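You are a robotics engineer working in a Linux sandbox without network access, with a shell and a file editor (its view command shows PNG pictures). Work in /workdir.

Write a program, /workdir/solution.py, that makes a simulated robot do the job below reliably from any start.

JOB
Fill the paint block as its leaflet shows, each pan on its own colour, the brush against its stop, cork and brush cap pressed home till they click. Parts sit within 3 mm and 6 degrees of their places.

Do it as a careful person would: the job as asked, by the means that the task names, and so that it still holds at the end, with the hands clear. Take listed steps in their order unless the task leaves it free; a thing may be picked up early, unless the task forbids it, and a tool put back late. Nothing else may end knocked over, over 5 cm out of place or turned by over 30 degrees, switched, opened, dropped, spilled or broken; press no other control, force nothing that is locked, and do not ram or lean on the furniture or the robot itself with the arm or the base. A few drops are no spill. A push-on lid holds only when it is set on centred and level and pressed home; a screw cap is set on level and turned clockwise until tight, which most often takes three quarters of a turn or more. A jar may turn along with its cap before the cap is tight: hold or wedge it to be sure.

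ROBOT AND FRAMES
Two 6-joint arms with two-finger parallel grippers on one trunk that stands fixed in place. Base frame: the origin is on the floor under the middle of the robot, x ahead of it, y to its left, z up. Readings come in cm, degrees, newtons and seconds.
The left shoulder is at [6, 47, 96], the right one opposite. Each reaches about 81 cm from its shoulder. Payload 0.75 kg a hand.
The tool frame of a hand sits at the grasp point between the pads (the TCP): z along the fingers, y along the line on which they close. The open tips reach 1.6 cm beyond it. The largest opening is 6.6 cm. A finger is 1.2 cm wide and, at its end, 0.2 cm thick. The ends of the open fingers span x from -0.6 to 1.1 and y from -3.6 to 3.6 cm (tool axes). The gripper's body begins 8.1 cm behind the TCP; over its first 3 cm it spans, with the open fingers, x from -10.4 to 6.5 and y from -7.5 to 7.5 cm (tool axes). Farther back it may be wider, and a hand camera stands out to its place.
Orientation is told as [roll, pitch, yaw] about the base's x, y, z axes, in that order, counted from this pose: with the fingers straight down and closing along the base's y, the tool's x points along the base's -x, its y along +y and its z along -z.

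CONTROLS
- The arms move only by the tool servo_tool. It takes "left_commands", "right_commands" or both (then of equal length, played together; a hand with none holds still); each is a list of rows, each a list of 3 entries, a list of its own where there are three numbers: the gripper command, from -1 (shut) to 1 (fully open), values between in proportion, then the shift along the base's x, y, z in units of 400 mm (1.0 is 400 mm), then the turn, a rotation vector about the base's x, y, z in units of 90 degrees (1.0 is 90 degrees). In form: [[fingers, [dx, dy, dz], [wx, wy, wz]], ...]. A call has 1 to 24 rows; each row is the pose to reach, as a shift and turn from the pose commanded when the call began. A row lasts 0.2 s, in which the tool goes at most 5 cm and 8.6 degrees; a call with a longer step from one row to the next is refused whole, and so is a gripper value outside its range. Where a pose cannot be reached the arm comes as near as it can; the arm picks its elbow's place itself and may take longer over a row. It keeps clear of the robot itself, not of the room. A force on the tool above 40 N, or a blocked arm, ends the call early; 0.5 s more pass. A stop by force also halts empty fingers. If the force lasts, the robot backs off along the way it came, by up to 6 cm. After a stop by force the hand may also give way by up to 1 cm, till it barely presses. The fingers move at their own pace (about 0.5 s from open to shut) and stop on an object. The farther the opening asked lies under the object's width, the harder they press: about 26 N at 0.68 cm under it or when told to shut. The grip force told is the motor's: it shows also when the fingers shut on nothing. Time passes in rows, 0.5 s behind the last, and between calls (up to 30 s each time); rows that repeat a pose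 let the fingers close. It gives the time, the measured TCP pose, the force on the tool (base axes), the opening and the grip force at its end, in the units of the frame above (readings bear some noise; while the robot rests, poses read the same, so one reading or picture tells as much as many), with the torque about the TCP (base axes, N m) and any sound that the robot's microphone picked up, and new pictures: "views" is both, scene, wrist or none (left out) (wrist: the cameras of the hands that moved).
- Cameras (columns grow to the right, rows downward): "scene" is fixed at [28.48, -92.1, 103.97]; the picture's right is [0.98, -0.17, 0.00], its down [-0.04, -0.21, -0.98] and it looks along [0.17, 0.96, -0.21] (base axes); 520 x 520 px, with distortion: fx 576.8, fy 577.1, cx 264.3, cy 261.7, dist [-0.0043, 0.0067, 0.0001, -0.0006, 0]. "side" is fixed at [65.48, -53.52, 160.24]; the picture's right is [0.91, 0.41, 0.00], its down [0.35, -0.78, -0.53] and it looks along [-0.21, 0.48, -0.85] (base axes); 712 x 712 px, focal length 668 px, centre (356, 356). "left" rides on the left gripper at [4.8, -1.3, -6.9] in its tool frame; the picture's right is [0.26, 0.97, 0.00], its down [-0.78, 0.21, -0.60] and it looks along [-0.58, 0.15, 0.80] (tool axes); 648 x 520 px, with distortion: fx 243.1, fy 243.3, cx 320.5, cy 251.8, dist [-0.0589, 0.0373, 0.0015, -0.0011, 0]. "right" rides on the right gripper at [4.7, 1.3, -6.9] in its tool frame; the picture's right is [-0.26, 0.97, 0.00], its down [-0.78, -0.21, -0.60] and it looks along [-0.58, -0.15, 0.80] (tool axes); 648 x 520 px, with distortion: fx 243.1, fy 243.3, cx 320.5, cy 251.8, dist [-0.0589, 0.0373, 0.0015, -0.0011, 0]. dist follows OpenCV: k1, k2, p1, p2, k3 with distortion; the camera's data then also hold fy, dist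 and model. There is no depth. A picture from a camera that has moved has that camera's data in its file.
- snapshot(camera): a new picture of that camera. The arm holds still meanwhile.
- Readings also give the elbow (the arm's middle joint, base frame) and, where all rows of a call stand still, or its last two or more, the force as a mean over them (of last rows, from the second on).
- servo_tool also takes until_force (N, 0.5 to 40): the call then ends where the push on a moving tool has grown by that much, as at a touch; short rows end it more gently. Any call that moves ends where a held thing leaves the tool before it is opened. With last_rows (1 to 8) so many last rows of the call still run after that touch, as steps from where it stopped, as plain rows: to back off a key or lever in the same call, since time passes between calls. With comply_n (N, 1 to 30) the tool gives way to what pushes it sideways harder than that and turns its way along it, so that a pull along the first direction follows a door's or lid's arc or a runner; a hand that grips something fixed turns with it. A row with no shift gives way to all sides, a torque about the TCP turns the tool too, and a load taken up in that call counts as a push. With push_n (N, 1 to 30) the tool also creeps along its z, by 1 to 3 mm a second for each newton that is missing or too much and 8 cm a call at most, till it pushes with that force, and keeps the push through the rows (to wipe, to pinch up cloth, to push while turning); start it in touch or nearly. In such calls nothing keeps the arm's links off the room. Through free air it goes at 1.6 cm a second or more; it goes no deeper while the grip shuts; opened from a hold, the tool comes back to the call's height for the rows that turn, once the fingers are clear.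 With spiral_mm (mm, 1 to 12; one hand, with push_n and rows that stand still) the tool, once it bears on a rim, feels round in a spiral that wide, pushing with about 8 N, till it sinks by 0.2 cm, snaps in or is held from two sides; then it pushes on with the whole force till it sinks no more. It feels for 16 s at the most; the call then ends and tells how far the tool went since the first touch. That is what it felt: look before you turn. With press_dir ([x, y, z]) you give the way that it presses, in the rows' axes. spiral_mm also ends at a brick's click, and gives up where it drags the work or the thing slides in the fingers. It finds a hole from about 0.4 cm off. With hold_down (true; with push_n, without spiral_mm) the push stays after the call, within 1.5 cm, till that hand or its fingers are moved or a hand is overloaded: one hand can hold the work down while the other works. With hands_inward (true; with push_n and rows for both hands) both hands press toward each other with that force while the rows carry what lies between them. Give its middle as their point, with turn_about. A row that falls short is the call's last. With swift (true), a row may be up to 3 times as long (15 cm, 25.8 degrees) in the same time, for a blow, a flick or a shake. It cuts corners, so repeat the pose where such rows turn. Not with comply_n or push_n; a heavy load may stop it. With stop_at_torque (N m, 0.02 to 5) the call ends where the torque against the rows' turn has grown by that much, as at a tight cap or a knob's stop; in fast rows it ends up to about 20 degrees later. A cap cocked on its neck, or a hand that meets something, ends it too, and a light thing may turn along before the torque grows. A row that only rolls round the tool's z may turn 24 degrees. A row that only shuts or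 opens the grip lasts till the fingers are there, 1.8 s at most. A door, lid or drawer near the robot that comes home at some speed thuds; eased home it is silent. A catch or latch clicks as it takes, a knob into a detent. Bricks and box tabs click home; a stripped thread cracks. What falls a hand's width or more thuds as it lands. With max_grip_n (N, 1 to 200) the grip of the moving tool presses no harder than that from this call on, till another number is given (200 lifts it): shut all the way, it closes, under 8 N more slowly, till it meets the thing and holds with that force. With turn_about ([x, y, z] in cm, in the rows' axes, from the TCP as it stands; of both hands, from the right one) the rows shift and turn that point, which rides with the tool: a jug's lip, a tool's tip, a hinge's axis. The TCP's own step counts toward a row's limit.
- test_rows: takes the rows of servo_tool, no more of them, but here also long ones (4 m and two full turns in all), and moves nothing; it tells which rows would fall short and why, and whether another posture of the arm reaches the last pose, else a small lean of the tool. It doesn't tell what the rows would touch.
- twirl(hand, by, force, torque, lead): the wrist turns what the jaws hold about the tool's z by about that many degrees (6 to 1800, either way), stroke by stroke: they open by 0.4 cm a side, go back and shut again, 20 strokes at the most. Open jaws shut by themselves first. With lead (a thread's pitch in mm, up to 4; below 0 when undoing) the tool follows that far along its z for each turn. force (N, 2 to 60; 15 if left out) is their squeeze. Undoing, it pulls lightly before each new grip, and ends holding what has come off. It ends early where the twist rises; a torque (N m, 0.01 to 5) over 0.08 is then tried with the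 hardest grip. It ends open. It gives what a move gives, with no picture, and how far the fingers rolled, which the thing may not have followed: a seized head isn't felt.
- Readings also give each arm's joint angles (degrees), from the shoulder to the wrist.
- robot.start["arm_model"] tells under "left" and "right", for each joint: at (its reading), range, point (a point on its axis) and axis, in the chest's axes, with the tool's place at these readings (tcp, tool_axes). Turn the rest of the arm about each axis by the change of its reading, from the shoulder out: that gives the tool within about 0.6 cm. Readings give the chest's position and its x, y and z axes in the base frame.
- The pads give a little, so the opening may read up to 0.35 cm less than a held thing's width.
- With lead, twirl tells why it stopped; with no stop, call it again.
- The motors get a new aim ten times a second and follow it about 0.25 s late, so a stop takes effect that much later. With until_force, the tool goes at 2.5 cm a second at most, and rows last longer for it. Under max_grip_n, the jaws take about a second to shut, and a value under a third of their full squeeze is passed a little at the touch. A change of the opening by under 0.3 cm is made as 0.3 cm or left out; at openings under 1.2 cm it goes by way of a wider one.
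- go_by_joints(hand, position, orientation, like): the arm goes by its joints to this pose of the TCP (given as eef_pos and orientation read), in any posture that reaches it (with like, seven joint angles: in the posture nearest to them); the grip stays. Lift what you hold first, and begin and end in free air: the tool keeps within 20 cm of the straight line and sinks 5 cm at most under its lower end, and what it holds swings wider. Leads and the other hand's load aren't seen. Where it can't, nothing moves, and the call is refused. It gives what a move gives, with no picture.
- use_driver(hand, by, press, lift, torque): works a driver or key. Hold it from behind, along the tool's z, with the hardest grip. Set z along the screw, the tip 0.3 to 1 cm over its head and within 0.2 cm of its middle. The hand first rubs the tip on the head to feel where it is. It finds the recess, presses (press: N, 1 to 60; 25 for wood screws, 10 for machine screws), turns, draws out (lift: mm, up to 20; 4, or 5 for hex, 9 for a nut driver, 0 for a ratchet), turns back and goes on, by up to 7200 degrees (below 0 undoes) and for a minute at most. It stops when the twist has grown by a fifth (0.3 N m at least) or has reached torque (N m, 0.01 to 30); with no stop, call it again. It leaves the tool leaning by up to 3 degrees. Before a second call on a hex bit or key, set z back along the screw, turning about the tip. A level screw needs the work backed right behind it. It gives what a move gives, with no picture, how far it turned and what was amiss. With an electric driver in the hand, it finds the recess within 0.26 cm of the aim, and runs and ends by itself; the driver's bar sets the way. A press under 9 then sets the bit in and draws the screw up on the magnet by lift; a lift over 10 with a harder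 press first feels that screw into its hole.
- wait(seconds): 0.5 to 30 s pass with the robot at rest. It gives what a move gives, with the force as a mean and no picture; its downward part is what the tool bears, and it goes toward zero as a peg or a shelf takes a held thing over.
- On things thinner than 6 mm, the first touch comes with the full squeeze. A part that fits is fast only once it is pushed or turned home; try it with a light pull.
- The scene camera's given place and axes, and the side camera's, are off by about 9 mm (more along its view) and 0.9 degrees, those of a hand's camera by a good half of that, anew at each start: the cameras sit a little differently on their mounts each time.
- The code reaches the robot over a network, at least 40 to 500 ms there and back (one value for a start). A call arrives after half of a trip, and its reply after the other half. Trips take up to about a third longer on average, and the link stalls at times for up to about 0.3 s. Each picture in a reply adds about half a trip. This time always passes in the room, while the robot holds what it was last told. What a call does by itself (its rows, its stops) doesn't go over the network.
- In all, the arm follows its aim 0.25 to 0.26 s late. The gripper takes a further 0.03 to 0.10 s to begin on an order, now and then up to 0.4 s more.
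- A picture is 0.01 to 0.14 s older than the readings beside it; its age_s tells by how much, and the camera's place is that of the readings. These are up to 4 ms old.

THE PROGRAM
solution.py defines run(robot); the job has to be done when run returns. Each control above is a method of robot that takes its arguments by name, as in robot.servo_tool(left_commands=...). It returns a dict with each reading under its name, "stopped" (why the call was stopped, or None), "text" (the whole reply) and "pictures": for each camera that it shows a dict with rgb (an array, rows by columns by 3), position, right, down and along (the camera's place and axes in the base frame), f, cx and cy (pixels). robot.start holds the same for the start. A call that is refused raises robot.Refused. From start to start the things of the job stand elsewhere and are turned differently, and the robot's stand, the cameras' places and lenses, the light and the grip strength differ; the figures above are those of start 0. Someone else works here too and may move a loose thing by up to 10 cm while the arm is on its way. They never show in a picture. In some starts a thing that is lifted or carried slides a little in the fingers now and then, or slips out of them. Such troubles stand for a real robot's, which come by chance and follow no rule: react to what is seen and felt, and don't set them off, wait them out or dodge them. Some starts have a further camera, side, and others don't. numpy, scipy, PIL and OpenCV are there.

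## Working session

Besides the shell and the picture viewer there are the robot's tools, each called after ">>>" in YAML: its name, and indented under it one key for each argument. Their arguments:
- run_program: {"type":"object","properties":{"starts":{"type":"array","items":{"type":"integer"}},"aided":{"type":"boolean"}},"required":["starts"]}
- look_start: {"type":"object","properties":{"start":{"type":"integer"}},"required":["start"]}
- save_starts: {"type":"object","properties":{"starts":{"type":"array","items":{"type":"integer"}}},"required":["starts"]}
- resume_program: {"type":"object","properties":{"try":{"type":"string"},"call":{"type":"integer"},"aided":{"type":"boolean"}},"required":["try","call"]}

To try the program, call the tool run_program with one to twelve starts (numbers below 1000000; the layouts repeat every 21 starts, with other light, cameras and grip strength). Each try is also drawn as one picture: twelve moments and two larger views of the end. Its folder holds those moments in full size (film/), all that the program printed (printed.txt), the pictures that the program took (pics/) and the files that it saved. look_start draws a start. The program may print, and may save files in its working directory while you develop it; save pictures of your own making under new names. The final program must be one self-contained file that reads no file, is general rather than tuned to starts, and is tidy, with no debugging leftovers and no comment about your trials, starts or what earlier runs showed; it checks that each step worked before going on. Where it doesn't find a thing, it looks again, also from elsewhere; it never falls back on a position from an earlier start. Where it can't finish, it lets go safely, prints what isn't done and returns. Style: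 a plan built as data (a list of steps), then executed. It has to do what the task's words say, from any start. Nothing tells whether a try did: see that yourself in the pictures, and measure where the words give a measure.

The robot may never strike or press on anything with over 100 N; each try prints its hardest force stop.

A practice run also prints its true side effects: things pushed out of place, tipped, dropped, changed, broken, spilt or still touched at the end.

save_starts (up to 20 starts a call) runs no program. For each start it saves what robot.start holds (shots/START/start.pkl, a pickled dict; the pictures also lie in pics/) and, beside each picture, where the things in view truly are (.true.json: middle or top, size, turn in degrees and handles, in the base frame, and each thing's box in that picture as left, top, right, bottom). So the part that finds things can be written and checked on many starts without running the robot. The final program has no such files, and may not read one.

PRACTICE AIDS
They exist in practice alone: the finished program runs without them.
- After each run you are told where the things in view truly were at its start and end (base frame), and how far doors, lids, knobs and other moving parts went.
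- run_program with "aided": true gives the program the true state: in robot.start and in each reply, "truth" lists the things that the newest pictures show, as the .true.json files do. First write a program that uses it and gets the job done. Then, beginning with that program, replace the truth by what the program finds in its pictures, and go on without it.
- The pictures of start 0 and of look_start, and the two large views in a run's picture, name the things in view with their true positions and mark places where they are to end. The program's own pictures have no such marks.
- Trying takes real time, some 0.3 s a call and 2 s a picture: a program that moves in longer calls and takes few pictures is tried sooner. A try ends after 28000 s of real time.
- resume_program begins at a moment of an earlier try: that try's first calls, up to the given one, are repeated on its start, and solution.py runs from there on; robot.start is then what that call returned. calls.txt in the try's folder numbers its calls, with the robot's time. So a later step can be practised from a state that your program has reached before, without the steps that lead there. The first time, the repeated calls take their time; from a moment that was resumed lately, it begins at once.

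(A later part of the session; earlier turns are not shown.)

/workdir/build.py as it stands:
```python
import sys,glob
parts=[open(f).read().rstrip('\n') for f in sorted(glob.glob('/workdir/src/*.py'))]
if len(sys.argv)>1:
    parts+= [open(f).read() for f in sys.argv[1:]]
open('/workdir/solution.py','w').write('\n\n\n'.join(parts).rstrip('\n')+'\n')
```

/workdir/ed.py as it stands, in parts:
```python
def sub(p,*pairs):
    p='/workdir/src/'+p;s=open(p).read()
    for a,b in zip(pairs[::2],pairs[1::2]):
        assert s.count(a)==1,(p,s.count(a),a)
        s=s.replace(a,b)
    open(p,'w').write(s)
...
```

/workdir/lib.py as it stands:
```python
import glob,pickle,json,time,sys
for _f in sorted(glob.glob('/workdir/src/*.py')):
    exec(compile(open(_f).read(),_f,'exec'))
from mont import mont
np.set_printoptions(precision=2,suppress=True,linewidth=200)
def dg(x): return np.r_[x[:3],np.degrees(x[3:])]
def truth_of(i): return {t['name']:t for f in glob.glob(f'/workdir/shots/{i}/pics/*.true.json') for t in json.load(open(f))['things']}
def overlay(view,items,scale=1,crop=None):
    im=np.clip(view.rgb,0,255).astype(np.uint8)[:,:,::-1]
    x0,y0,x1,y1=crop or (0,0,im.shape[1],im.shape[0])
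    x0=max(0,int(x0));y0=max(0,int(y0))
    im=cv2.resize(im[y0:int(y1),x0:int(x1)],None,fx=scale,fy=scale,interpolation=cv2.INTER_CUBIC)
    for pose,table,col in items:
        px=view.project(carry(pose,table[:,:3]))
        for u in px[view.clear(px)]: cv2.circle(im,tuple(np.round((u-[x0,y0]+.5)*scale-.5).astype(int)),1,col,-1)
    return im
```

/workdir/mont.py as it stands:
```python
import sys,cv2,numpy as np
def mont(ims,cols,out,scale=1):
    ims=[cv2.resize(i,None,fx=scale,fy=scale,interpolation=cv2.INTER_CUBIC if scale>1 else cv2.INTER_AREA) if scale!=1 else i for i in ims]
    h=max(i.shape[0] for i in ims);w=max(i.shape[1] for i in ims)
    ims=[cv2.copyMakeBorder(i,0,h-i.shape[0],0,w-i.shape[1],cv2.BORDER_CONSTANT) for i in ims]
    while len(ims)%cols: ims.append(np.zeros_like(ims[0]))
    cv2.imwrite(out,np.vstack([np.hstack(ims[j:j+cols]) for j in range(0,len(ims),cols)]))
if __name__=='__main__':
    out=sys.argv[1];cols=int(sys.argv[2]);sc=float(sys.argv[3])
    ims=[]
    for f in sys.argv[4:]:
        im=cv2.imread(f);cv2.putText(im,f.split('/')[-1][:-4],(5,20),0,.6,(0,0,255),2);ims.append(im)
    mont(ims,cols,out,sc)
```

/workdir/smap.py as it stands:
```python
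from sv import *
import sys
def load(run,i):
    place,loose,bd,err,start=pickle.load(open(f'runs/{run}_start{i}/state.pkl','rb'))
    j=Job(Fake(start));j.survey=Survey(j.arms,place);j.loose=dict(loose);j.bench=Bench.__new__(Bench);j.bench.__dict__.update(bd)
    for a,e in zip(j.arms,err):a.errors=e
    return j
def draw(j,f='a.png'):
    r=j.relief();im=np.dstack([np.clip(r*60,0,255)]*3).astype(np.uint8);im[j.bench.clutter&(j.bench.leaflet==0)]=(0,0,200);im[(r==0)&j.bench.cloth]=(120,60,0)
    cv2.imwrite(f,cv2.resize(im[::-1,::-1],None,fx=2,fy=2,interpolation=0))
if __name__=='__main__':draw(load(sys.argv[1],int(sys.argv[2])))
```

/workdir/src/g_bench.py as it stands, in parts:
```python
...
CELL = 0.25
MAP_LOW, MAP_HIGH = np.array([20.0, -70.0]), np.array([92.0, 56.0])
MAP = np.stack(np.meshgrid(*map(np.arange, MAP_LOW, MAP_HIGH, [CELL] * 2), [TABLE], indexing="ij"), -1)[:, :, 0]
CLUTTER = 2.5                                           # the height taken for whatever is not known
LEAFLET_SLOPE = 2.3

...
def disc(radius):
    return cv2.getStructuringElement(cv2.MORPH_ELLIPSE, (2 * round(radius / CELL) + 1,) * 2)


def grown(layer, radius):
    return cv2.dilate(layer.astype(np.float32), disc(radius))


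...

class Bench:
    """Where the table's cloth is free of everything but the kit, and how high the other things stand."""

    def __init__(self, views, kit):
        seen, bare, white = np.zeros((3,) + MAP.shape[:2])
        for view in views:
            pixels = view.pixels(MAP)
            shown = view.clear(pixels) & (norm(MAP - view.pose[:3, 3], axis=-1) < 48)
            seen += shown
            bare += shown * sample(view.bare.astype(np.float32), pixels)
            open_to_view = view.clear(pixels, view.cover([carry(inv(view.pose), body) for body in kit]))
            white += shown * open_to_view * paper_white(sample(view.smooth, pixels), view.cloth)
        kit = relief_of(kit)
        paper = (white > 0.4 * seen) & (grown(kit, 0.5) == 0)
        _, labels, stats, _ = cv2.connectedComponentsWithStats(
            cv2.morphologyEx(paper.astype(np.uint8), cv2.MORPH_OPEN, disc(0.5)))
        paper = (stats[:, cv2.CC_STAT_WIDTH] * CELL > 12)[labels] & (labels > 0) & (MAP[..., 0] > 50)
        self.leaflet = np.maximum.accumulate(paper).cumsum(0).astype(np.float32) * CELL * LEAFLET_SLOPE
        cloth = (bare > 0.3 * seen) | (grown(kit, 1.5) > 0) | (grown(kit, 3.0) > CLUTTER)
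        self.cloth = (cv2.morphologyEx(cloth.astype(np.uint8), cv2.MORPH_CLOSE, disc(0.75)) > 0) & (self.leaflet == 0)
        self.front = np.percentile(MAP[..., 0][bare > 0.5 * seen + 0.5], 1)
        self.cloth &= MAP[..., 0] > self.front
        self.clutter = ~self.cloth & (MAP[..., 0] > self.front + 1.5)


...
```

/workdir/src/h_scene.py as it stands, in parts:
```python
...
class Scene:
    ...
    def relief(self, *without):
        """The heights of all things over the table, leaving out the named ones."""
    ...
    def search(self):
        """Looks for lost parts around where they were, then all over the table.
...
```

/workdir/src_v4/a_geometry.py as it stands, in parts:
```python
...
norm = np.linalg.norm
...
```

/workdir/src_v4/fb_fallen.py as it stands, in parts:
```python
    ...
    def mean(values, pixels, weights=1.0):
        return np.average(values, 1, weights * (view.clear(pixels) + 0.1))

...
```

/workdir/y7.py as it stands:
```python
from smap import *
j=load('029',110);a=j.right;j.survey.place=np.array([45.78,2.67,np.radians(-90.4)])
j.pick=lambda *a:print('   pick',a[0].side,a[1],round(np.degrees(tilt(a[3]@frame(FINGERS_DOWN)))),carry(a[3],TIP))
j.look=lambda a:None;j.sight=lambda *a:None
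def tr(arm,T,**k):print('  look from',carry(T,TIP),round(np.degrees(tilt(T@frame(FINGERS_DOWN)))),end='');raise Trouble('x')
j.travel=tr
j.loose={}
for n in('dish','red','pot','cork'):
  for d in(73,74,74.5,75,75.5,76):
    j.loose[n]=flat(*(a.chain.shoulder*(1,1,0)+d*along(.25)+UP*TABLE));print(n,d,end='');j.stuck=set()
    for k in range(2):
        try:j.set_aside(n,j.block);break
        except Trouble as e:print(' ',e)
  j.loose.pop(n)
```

View /workdir/a.png

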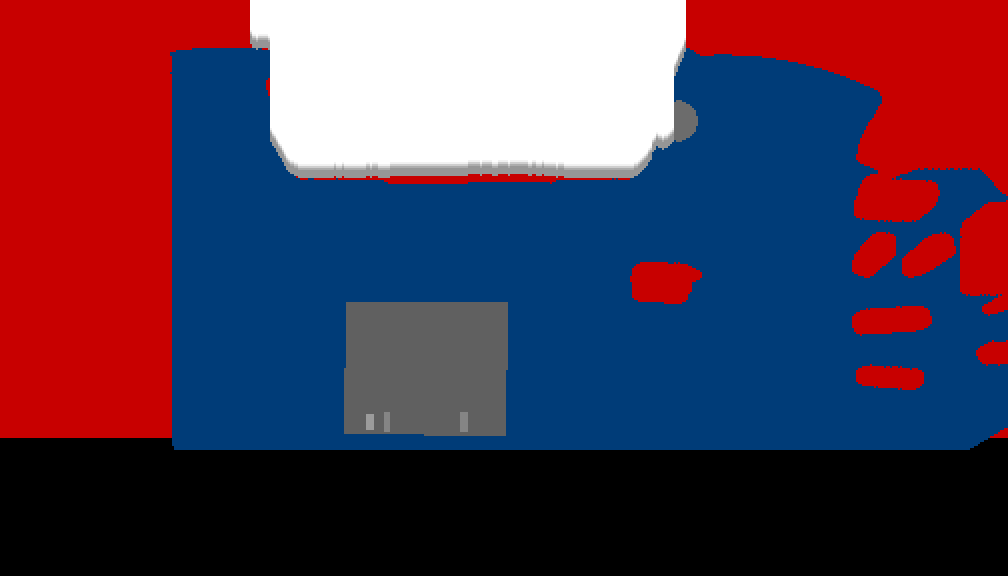

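```bash
cd /workdir; python - <<'E'
from lib import *
for i in range(21):
    T=truth_of(i);L=[t for n,t in T.items() if 'leaflet' in n]
    far=sorted([(round(min(np.hypot(t['centre'][0]-6,abs(t['centre'][1])-47) for _ in[0]),1),n[:12],t['centre'][:2]) for n,t in T.items() if 'centre' in t and any(k in n for k in('paint pan','mixing dish','water pot','cork st','brass brush'))])[-2:]
    print(i,[{k:v for k,v in t.items() if k in('centre','size','yaw','tilt')} for t in L],far)
E
```

```text
0 [] [(np.float64(62.6), 'green paint ', [55.3, 8.4]), (np.float64(66.1), 'pink paint p', [62.1, 12.1])]
1 [] [(np.float64(65.2), 'teal water p', [63.7, -16.7]), (np.float64(65.3), 'white mixing', [68.2, -27.0])]
2 [] [(np.float64(63.1), 'yellow paint', [64.8, 24.2]), (np.float64(65.6), 'pink paint p', [64.6, 17.5])]
3 [] [(np.float64(62.8), 'pink paint p', [64.5, 24.1]), (np.float64(66.2), 'orange paint', [70.7, 32.8])]
4 [] [(np.float64(63.3), 'teal water p', [59.5, -13.2]), (np.float64(64.3), 'pink paint p', [63.4, 18.0])]
5 [] [(np.float64(67.8), 'cork stopper', [71.5, -29.3]), (np.float64(69.3), 'orange paint', [72.4, 27.2])]
6 [] [(np.float64(64.9), 'blue paint p', [63.7, 17.2]), (np.float64(67.2), 'pink paint p', [60.4, 7.5])]
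7 [] [(np.float64(65.4), 'pink paint p', [58.3, 7.7]), (np.float64(68.7), 'blue paint p', [65.3, 12.3])]
8 [] [(np.float64(64.6), 'orange paint', [65.9, 22.9]), (np.float64(71.8), 'pink paint p', [64.6, 5.5])]
9 [] [(np.float64(62.9), 'orange paint', [63.1, 20.5]), (np.float64(63.6), 'pink paint p', [57.4, 9.5])]
10 [] [(np.float64(68.3), 'orange paint', [62.2, 8.1]), (np.float64(72.5), 'pink paint p', [62.4, -1.4])]
11 [] [(np.float64(66.8), 'pink paint p', [59.9, 7.6]), (np.float64(68.4), 'blue paint p', [65.0, 12.4])]
12 [] [(np.float64(59.9), 'blue paint p', [60.9, 23.0]), (np.float64(61.3), 'cork stopper', [59.9, -17.7])]
13 [] [(np.float64(67.9), 'pink paint p', [64.4, 12.4]), (np.float64(69.0), 'cork stopper', [73.6, -33.4])]
14 [] [(np.float64(63.3), 'orange paint', [66.9, 29.9]), (np.float64(68.7), 'pink paint p', [65.9, 13.4])]
15 [] [(np.float64(65.3), 'blue paint p', [57.9, 7.3]), (np.float64(71.7), 'pink paint p', [64.9, 6.2])]
16 [] [(np.float64(66.0), 'pink paint p', [53.1, 0.8]), (np.float64(66.8), 'orange paint', [65.0, 15.7])]
17 [] [(np.float64(63.9), 'orange paint', [68.2, 32.4]), (np.float64(69.1), 'cork stopper', [71.2, -24.1])]
18 [] [(np.float64(62.5), 'brass brush ', [59.3, -14.3]), (np.float64(65.8), 'pink paint p', [66.0, 20.1])]
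19 [] [(np.float64(58.3), 'yellow paint', [59.6, 24.1]), (np.float64(61.3), 'pink paint p', [57.9, 14.4])]
20 [] [(np.float64(64.7), 'blue paint p', [63.8, 17.9]), (np.float64(67.3), 'pink paint p', [62.2, 9.9])]
```

```bash
cd /workdir; python - <<'E'
import glob,re,numpy as np
for f in sorted(glob.glob('runs/0[123]*_start*/dev.txt')):
    if f[5:8] not in('017','020','021','022','023','024','025','026','029','031','032'):continue
    L=open(f).read().split('\n');pos={};out=[]
    for k,l in enumerate(L):
        if 'DROPPED' in l:break
        m=re.search(r"front [\d.]+ (\{.*\})",l)
        if m and not pos:pos=eval(m[1])
        m=re.search(r'LOST (\w+)',l)
        if m and m[1] in pos and 'LOST' not in L[k-1] and 'LOST' not in L[k+1]:
            nx=[re.search(r'pick %s \w+ at \[ *(\S+) +(\S+)'%m[1],x) for x in L[k:]];nx=[x for x in nx if x]
            if nx:
                p=np.array([float(nx[0][1]),float(nx[0][2])]);o=np.array(pos[m[1]])
                d=lambda p:round(float(np.hypot(p[0]-6,abs(p[1])-47)),1)
                print(f[5:-8],m[1],o,'->',p,'moved',round(np.linalg.norm(p-o),1),'reach',d(o),d(p))
        m=re.search(r'pick (\w+) \w+ at \[ *(\S+) +(\S+)',l)
        if m:pos[m[1]]=[float(m[2]),float(m[3])]
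E
python - <<'E'
import json,glob
for f in glob.glob('/workdir/shots/1/pics/*side.true.json'):
    print([t['name'] for t in json.load(open(f))['things']])
E
```

```text
017_start22 dish [ 65.75 -27.93] -> [ 68.49 -27.12] moved 2.9 reach 62.7 65.6
017_start22 cork [ 43.56 -28.49] -> [ 48.6  -31.81] moved 6.0 reach 41.9 45.2
017_start25 cork [ 55.44 -31.79] -> [ 54.09 -31.26] moved 1.5 reach 51.7 50.6
017_start25 cork [ 54.09 -31.26] -> [ 53.74 -31.31] moved 0.4 reach 50.6 50.3
017_start27 yellow [50.76 16.13] -> [59.98 13.06] moved 9.7 reach 54.4 63.8
017_start28 purple [42.5 25.4] -> [47.72 21.32] moved 6.6 reach 42.4 49.0
017_start30 pink [57.9  9.1] -> [63.41 17.52] moved 10.1 reach 64.3 64.5
017_start33 cap [ 50.8 -23.6] -> [ 54.8  -26.63] moved 5.0 reach 50.5 52.9
020_start41 green [56.28  9.36] -> [58.36 15.24] moved 6.2 reach 62.8 61.2
020_start43 brown [43.5 15.5] -> [36.26  5.89] moved 12.0 reach 49.0 51.0
020_start46 pink [63.7 17.7] -> [56.59 18.4 ] moved 7.1 reach 64.7 58.1
020_start47 dish [ 54.13 -40.15] -> [ 49.95 -35.65] moved 6.1 reach 48.6 45.4
020_start48 dish [ 40.87 -10.79] -> [45.21 -6.37] moved 6.2 reach 50.3 56.5
021_start44 cap [ 43.92 -28.22] -> [ 39.78 -33.34] moved 6.6 reach 42.3 36.4
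022_start51 dish [ 45.92 -11.63] -> [ 44.77 -10.23] moved 1.8 reach 53.3 53.4
022_start53 pink [59.7  7.4] -> [58.45 -0.22] moved 7.7 reach 66.7 70.3
022_start55 red [43.8 10.7] -> [46.17 17.92] moved 7.6 reach 52.4 49.6
022_start57 black [60.77 24.05] -> [60.07 17.8 ] moved 6.3 reach 59.4 61.5
023_start53 red [39.38 12.06] -> [37.79 17.9 ] moved 6.1 reach 48.3 43.1
023_start58 pink [53.22  0.79] -> [50.95  5.45] moved 5.2 reach 66.1 61.2
023_start62 red [37.84 -6.77] -> [41.4  -0.15] moved 7.5 reach 51.3 58.7
023_start70 yellow [54.2 14.6] -> [48.19 11.65] moved 6.7 reach 58.1 55.0
024_start72 brown [45.2 10.2] -> [47.83  8.74] moved 3.0 reach 53.8 56.7
024_start80 pink [62.7 20.3] -> [66.91 28.94] moved 9.6 reach 62.7 63.5
025_start84 red [40.29 -7.13] -> [44.82 -4.57] moved 5.2 reach 52.6 57.5
025_start86 pot [42.05  3.33] -> [44.53  9.78] moved 6.9 reach 56.6 53.6
025_start88 dish [43.15  0.63] -> [45.51  7.98] moved 7.7 reach 59.4 55.5
025_start89 cap [ 44.05 -32.55] -> [ 41.63 -27.03] moved 6.0 reach 40.7 40.8
025_start92 cap [ 44.15 -30.97] -> [ 46.64 -25.1 ] moved 6.4 reach 41.4 46.2
025_start93 red [39.88  7.37] -> [42.45 -0.64] moved 8.4 reach 52.1 59.0
026_start100 dish [37.1  -2.76] -> [40.39 -7.5 ] moved 5.8 reach 54.1 52.4
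026_start94 pink [63.05 -0.7 ] -> [ 59.49 -34.98] moved 34.5 reach 73.5 54.8
026_start95 red [39.29 12.18] -> [46.12 17.88] moved 8.9 reach 48.2 49.6
029_start112 red [38.79  7.58] -> [42.21  1.85] moved 6.7 reach 51.3 57.9
029_start114 dish [ 41.39 -15.19] -> [38.9  -7.04] moved 8.5 reach 47.6 51.8
029_start115 black [56.8 13.4] -> [66.95 14.74] moved 10.2 reach 60.9 69.0
029_start117 green [47.7 15.9] -> [50.75 22.83] moved 7.6 reach 52.0 50.9
031_start57 dish [43.89 -4.26] -> [ 59.52 -25.2 ] moved 26.1 reach 57.1 57.8
['paint block', 'yellow paint pan', 'orange paint pan', 'red paint pan', 'pink paint pan', 'purple paint pan', 'blue paint pan', 'green paint pan', 'brown paint pan', 'black paint pan', 'teal water pot', 'white mixing dish', 'pocket brush', 'cork stopper', 'brass brush cap', 'brush rest']
```

View /workdir/start0/pics/000_side.png

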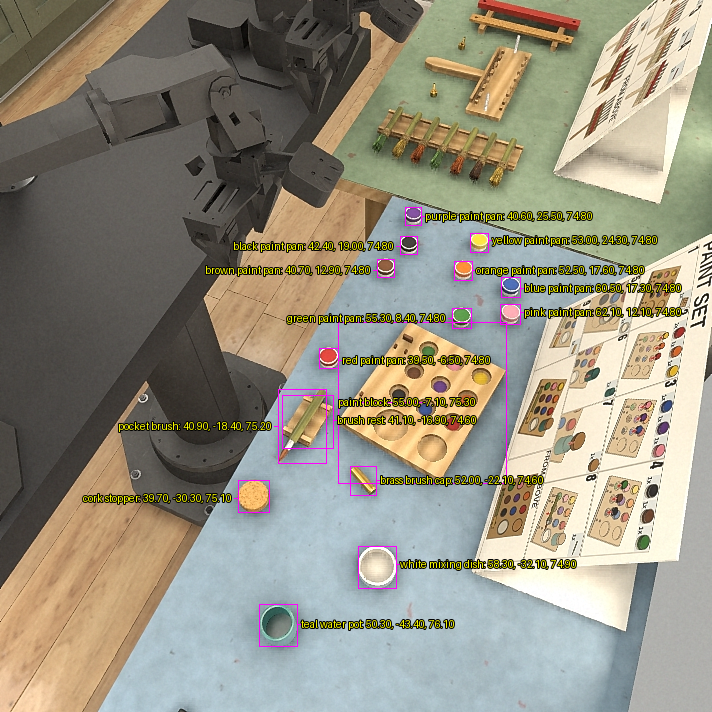

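```bash
cd /workdir; cat > y9.py <<'E'
from smap import *
from scipy.stats import theilslopes
ims=[]
for run,i in [('026',i) for i in range(94,106)]+[('029',i) for i in range(106,118)]:
    j=load(run,i);L=j.bench.leaflet;depth=(L>0).sum(0);cols=np.flatnonzero(depth)
    s,c=theilslopes(depth[cols],cols,method='joint')[:2];foot=cols[depth[cols]>c+s*cols-1.2/CELL]
    print(i,i%21,'yaw',round(np.degrees(np.arctan(s)),1),'x',MAP_HIGH[0]-(c+s*cols.mean())*CELL,'zone',MAP_LOW[1]+CELL*cols[[0,-1]],'foot',MAP_LOW[1]+CELL*foot[[0,-1]],CELL*np.ptp(foot))
    r=j.relief();im=np.dstack([np.clip(r*60,0,255)]*3).astype(np.uint8);im[j.bench.clutter&(L==0)]=(0,0,200);im[(r==0)&j.bench.cloth]=(120,60,0);im[:,foot[[0,-1]]]=(0,255,0)
    ims.append(im[::-1,::-1][:150,50:-80].copy())
mont(ims,4,'a.png')
E
python y9.py
```

```text
94 10 yaw 3.0 x 68.63025875726105 zone [-42.5   55.75] foot [-38.25  55.75] 94.0
95 11 yaw 0.4 x 66.8766891891892 zone [-41.75   8.25] foot [-40.75   2.5 ] 43.25
96 12 yaw 0.0 x 70.5 zone [-20.5  32. ] foot [-16.    27.75] 43.75
97 13 yaw 0.6 x 68.935 zone [-35.  17.] foot [-30.    13.75] 43.75
98 14 yaw 0.0 x 70.0 zone [-25.75  24.  ] foot [-22.5  21.5] 44.0
99 15 yaw 0.0 x 69.75 zone [-36.75  15.5 ] foot [-31.    13.25] 44.25
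100 16 yaw 3.1 x 69.35866855053192 zone [-37.75  55.75] foot [-34.5   55.75] 90.25
101 17 yaw -2.1 x 69.721875 zone [-23.25  27.75] foot [-17.75  26.5 ] 44.25
102 18 yaw -1.0 x 70.56026785714286 zone [-30.25  15.  ] foot [-30.25  13.  ] 43.25
103 19 yaw 1.6 x 65.57476635514018 zone [-21.25  31.25] foot [-16.5   27.75] 44.25
104 20 yaw 0.0 x 69.5 zone [-32.    45.25] foot [-30.5   45.25] 75.75
105 0 yaw 1.7 x 69.95676691729324 zone [-34.  16.] foot [-29.5   14.25] 43.75
106 1 yaw 0.7 x 70.68449871549964 zone [-66.    29.25] foot [-66.   25.5] 91.5
107 2 yaw 0.0 x 70.0 zone [-25.  25.] foot [-21.    22.75] 43.75
108 3 yaw 0.8 x 70.04863636363636 zone [-66.75  34.25] foot [-66.75  30.25] 97.0
109 4 yaw 0.0 x 70.25 zone [-24.75  29.75] foot [-19.25  25.  ] 44.25
110 5 yaw 0.0 x 70.0 zone [-29.75  24.5 ] foot [-24.75  20.  ] 44.75
111 6 yaw 0.0 x 70.0 zone [-34.  17.] foot [-29.25  15.  ] 44.25
112 7 yaw 0.0 x 70.25 zone [-30.5  17.5] foot [-29.    15.25] 44.25
113 8 yaw 0.0 x 70.0 zone [-35.5  16.5] foot [-30.    14.25] 44.25
114 9 yaw 2.4 x 69.54261363636364 zone [-35.    55.75] foot [-30.75  55.75] 86.5
115 10 yaw 6.3 x 66.32776372678025 zone [-42.    55.75] foot [-39.25  55.75] 95.0
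116 11 yaw 0.8 x 66.8167808219178 zone [-42.     3.75] foot [-41.25   3.  ] 44.25
117 12 yaw 0.0 x 70.25 zone [-20.    31.75] foot [-15.75  28.  ] 43.75
```

View /workdir/a.png

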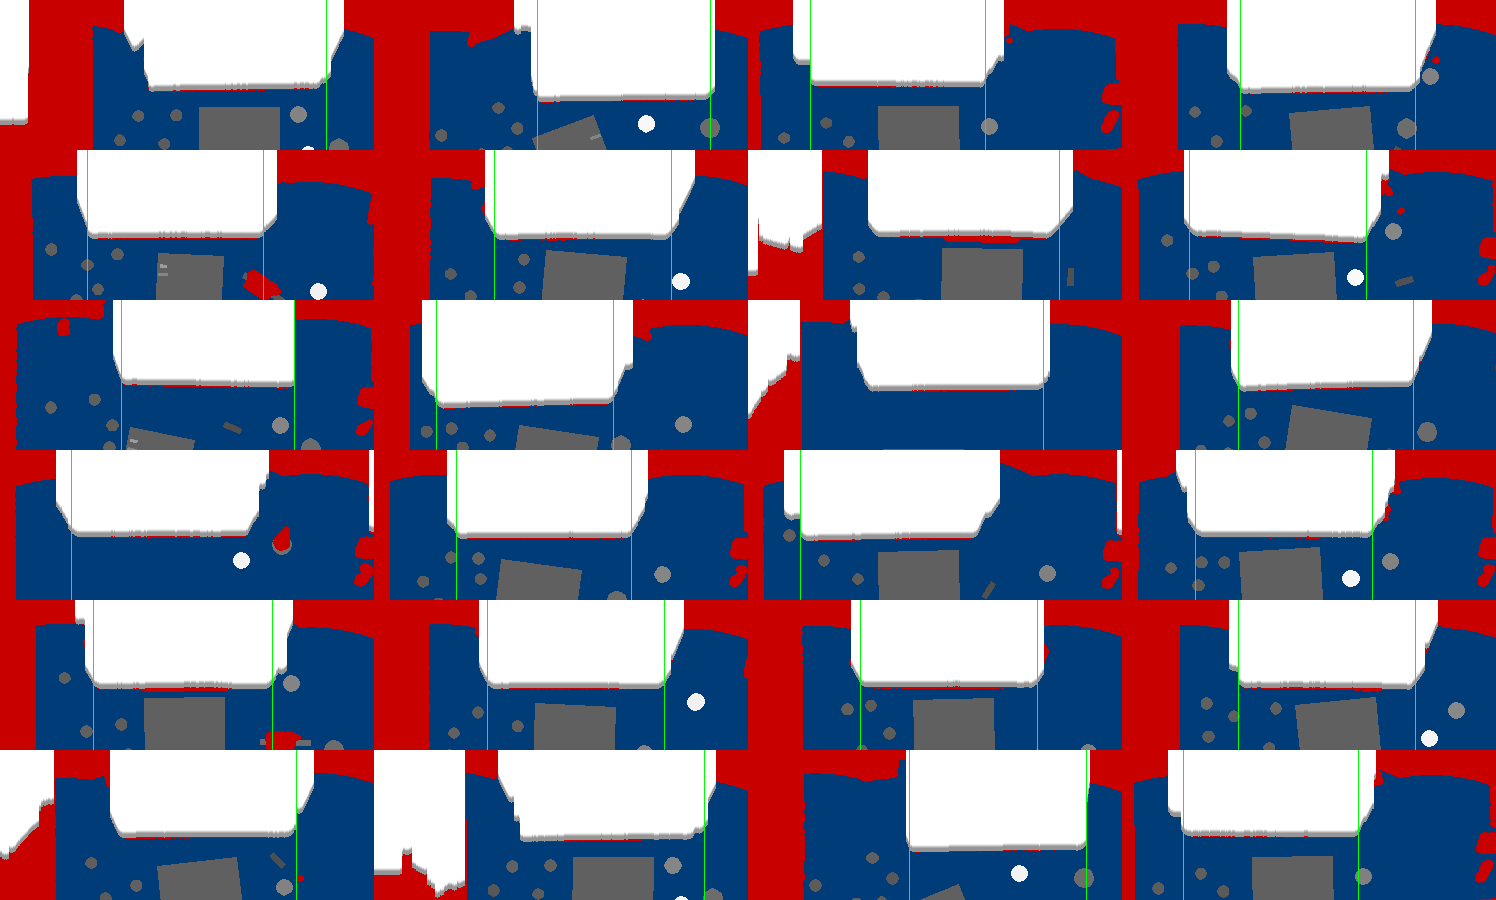

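```bash
cd /workdir; python - <<'E'
from ed import *
sub('g_bench.py','''        paper = (white > 0.4 * seen) & (grown(kit, 0.5) == 0)
        _, labels, stats, _ = cv2.connectedComponentsWithStats(
            cv2.morphologyEx(paper.astype(np.uint8), cv2.MORPH_OPEN, disc(0.5)))
        paper = (stats[:, cv2.CC_STAT_WIDTH] * CELL > 12)[labels] & (labels > 0) & (MAP[..., 0] > 50)
        self.leaflet = np.maximum.accumulate(paper).cumsum(0).astype(np.float32) * CELL * LEAFLET_SLOPE
''','''        self.leaflet = leaflet_relief((white > 0.4 * seen) & (grown(kit, 0.5) == 0))
''','''class Bench:
''','''def leaflet_relief(paper):
    """The heights of the leaflets that stand where the map shows wide patches of paper.

    A whole one hides a stretch of the table that is wider than itself, so it is cut to the width of its foot.
    """
    _, labels, stats, _ = cv2.connectedComponentsWithStats(
        cv2.morphologyEx(paper.astype(np.uint8), cv2.MORPH_OPEN, disc(0.5)))
    heights = np.zeros(paper.shape, np.float32)
    for label in 1 + np.flatnonzero(stats[1:, cv2.CC_STAT_WIDTH] * CELL > 12):
        depth = np.maximum.accumulate((labels == label) & (MAP[..., 0] > 50)).cumsum(0) * CELL
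        foot = np.flatnonzero(depth[-1] > np.median(depth[-1, (labels == label).any(0)]) - 2.0)
        if np.ptp(foot) * CELL > LEAFLET_WIDTH:
            depth[:, :foot[0]] = depth[:, foot[-1] + 1:] = 0
        np.maximum(heights, depth * LEAFLET_SLOPE, out=heights)
    return heights


class Bench:
''','LEAFLET_SLOPE = 2.3','LEAFLET_WIDTH, LEAFLET_SLOPE = 42.0, 2.3')
E
cat > y9.py <<'E'
from smap import *
ims=[]
for run,i in [('026',i) for i in range(94,106)]+[('029',i) for i in range(106,118)]:
    j=load(run,i);L=j.bench.leaflet;N=leaflet_relief(L>0);print(i,N.dtype,(N>L+.01).sum(),abs(N-L)[N>0].max(),end=' | ')
    j.bench.leaflet=N
    r=j.relief();im=np.dstack([np.clip(r*60,0,255)]*3).astype(np.uint8);im[j.bench.clutter&(N==0)]=(0,0,200);im[(r==0)&j.bench.cloth]=(120,60,0)
    ims.append(im[::-1,::-1][:150,50:-80].copy())
mont(ims,4,'a.png')
E
python y9.py
```

```text
94 float32 0 7.6293945e-06 | 95 float32 0 3.8146973e-06 | 96 float32 0 3.8146973e-06 | 97 float32 0 3.8146973e-06 | 98 float32 0 3.8146973e-06 | 99 float32 0 3.8146973e-06 | 100 float32 0 7.6293945e-06 | 101 float32 0 3.8146973e-06 | 102 float32 0 3.8146973e-06 | 103 float32 0 3.8146973e-06 | 104 float32 0 7.6293945e-06 | 105 float32 0 3.8146973e-06 | 106 float32 0 3.8146973e-06 | 107 float32 0 3.8146973e-06 | 108 float32 0 3.8146973e-06 | 109 float32 0 3.8146973e-06 | 110 float32 0 3.8146973e-06 | 111 float32 0 3.8146973e-06 | 112 float32 0 3.8146973e-06 | 113 float32 0 3.8146973e-06 | 114 float32 0 7.6293945e-06 | 115 float32 0 7.6293945e-06 | 116 float32 0 3.8146973e-06 | 117 float32 0 3.8146973e-06 | 
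```

View /workdir/a.png

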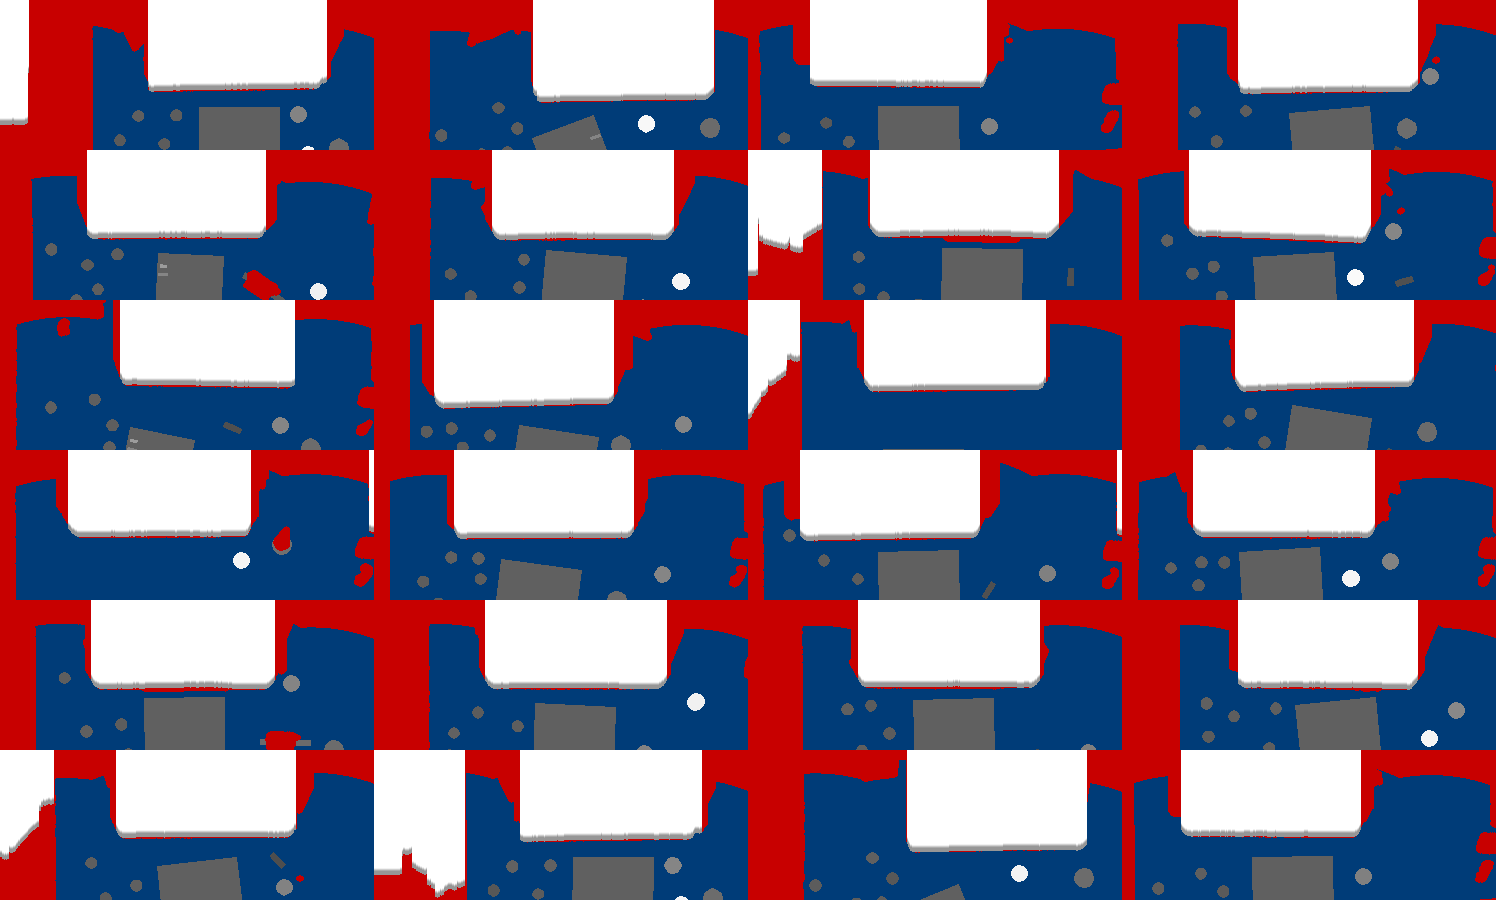

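```bash
cd /workdir; awk 'length>120' src/*.py; python y7.py | head -30; python t11.py 0 3 2>&1 | tail -5; python build.py dev_log.py x_capdrop.py
```

```text
dish 73  look from [ 75.04 -30.63  77.34] 50  x
  look from [ 75.04 -30.63  77.34] 50  x
dish 74  look from [ 72.94 -29.91  80.36] 45  x
  look from [ 72.94 -29.91  80.36] 45  x
dish 74.5  look from [ 73.91 -30.99  80.36] 45  x
  look from [ 73.91 -30.99  80.36] 45  x
dish 75  look from [ 74.39 -30.87  80.36] 45  x
  look from [ 74.39 -30.87  80.36] 45  x
dish 75.5  look from [ 74.88 -30.74  80.36] 45  x
  look from [ 74.88 -30.74  80.36] 45  x
dish 76  look from [ 75.36 -30.62  80.36] 45  x
  look from [ 75.36 -30.62  80.36] 45  x
red 73  look from [ 75.04 -30.63  77.34] 50  x
  look from [ 75.04 -30.63  77.34] 50  x
red 74  look from [ 72.94 -29.91  80.36] 45  x
  look from [ 72.94 -29.91  80.36] 45  x
red 74.5  look from [ 73.91 -30.99  80.36] 45  x
  look from [ 73.91 -30.99  80.36] 45  x
red 75  look from [ 74.39 -30.87  80.36] 45  x
  look from [ 74.39 -30.87  80.36] 45  x
red 75.5  look from [ 74.88 -30.74  80.36] 45  x
  look from [ 74.88 -30.74  80.36] 45  x
red 76  look from [ 75.36 -30.62  80.36] 45  x
  look from [ 75.36 -30.62  80.36] 45  x
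pot 73  look from [ 75.04 -30.63  77.34] 50  x
  look from [ 75.04 -30.63  77.34] 50  x
pot 74  look from [ 72.94 -29.91  80.36] 45  x
  look from [ 72.94 -29.91  80.36] 45  x
pot 74.5  look from [ 73.91 -30.99  80.36] 45  x
  look from [ 73.91 -30.99  80.36] 45  x
0 [ 55.  -7. -98.] broL9>(48,20) redR9>(46,-24) greL12>(58,22) DRAGR30(55,-3,-98) DRAGL30(45,2,-98) | redR24 oraL18 yelL9 bluL15 purL9 pinL21 blaL9 broL9 greL9 disR9 potR12 corR12 bruR15 capR0 2s
3 [ 59.   1. -89.] greL9>(52,19) potR15>(49,-14) DRAGL30(45,4,-89) | redL18 oraL21 yelL12 bluL12 purL9 pinL12 blaL9 broL9 greL9 disR9 potR18 corR18 bruR15 capR0 1s
```

```bash
cd /workdir; sed -i 's/along(.25)/along(.17)/' y7.py; python y7.py
```

```text
dish 73   pick right dish 48 [0. 0. 1.]
dish 74   pick right dish 48 [-1.01  0.    1.  ]
dish 74.5   pick right dish 51 [-0.48  0.    1.  ]
dish 75   pick right dish 51 [-1.01  0.    1.  ]
dish 75.5  look from [ 78.36 -34.58  77.54] 45  x
  look from [ 78.36 -34.58  77.54] 45  x
dish 76  look from [ 78.56 -34.55  77.34] 50  x
  look from [ 78.56 -34.55  77.34] 50  x
red 73   pick right red 48 [0.   0.   0.95]
red 74   pick right red 51 [0.   0.   0.95]
red 74.5   pick right red 51 [-0.59  0.    0.95]
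red 75  look from [ 77.87 -34.67  77.54] 45  x
  look from [ 77.87 -34.67  77.54] 45  x
red 75.5  look from [ 78.36 -34.58  77.54] 45  x
  look from [ 78.36 -34.58  77.54] 45  x
red 76  look from [ 78.56 -34.55  77.34] 50  x
  look from [ 78.56 -34.55  77.34] 50  x
pot 73   pick right pot 48 [0.  0.  1.1]
pot 74   pick right pot 51 [-0.4  0.   1.1]
pot 74.5   pick right pot 51 [-0.84  0.    1.1 ]
pot 75  look from [ 77.87 -34.67  77.54] 45  x
  look from [ 77.87 -34.67  77.54] 45  x
pot 75.5  look from [ 78.36 -34.58  77.54] 45  x
  look from [ 78.36 -34.58  77.54] 45  x
pot 76  look from [ 78.56 -34.55  77.34] 50  x
  look from [ 78.56 -34.55  77.34] 50  x
cork 73   pick right cork 48 [0.   0.   1.35]
cork 74   pick right cork 51 [-0.4   0.    1.35]
cork 74.5   pick right cork 51 [-0.84  0.    1.35]
cork 75   pick right cork 51 [-0.84  0.    1.35]
cork 75.5  look from [ 78.36 -34.58  77.54] 45  x
  look from [ 78.36 -34.58  77.54] 45  x
cork 76  look from [ 78.56 -34.55  77.34] 50  x
  look from [ 78.56 -34.55  77.34] 50  x
```

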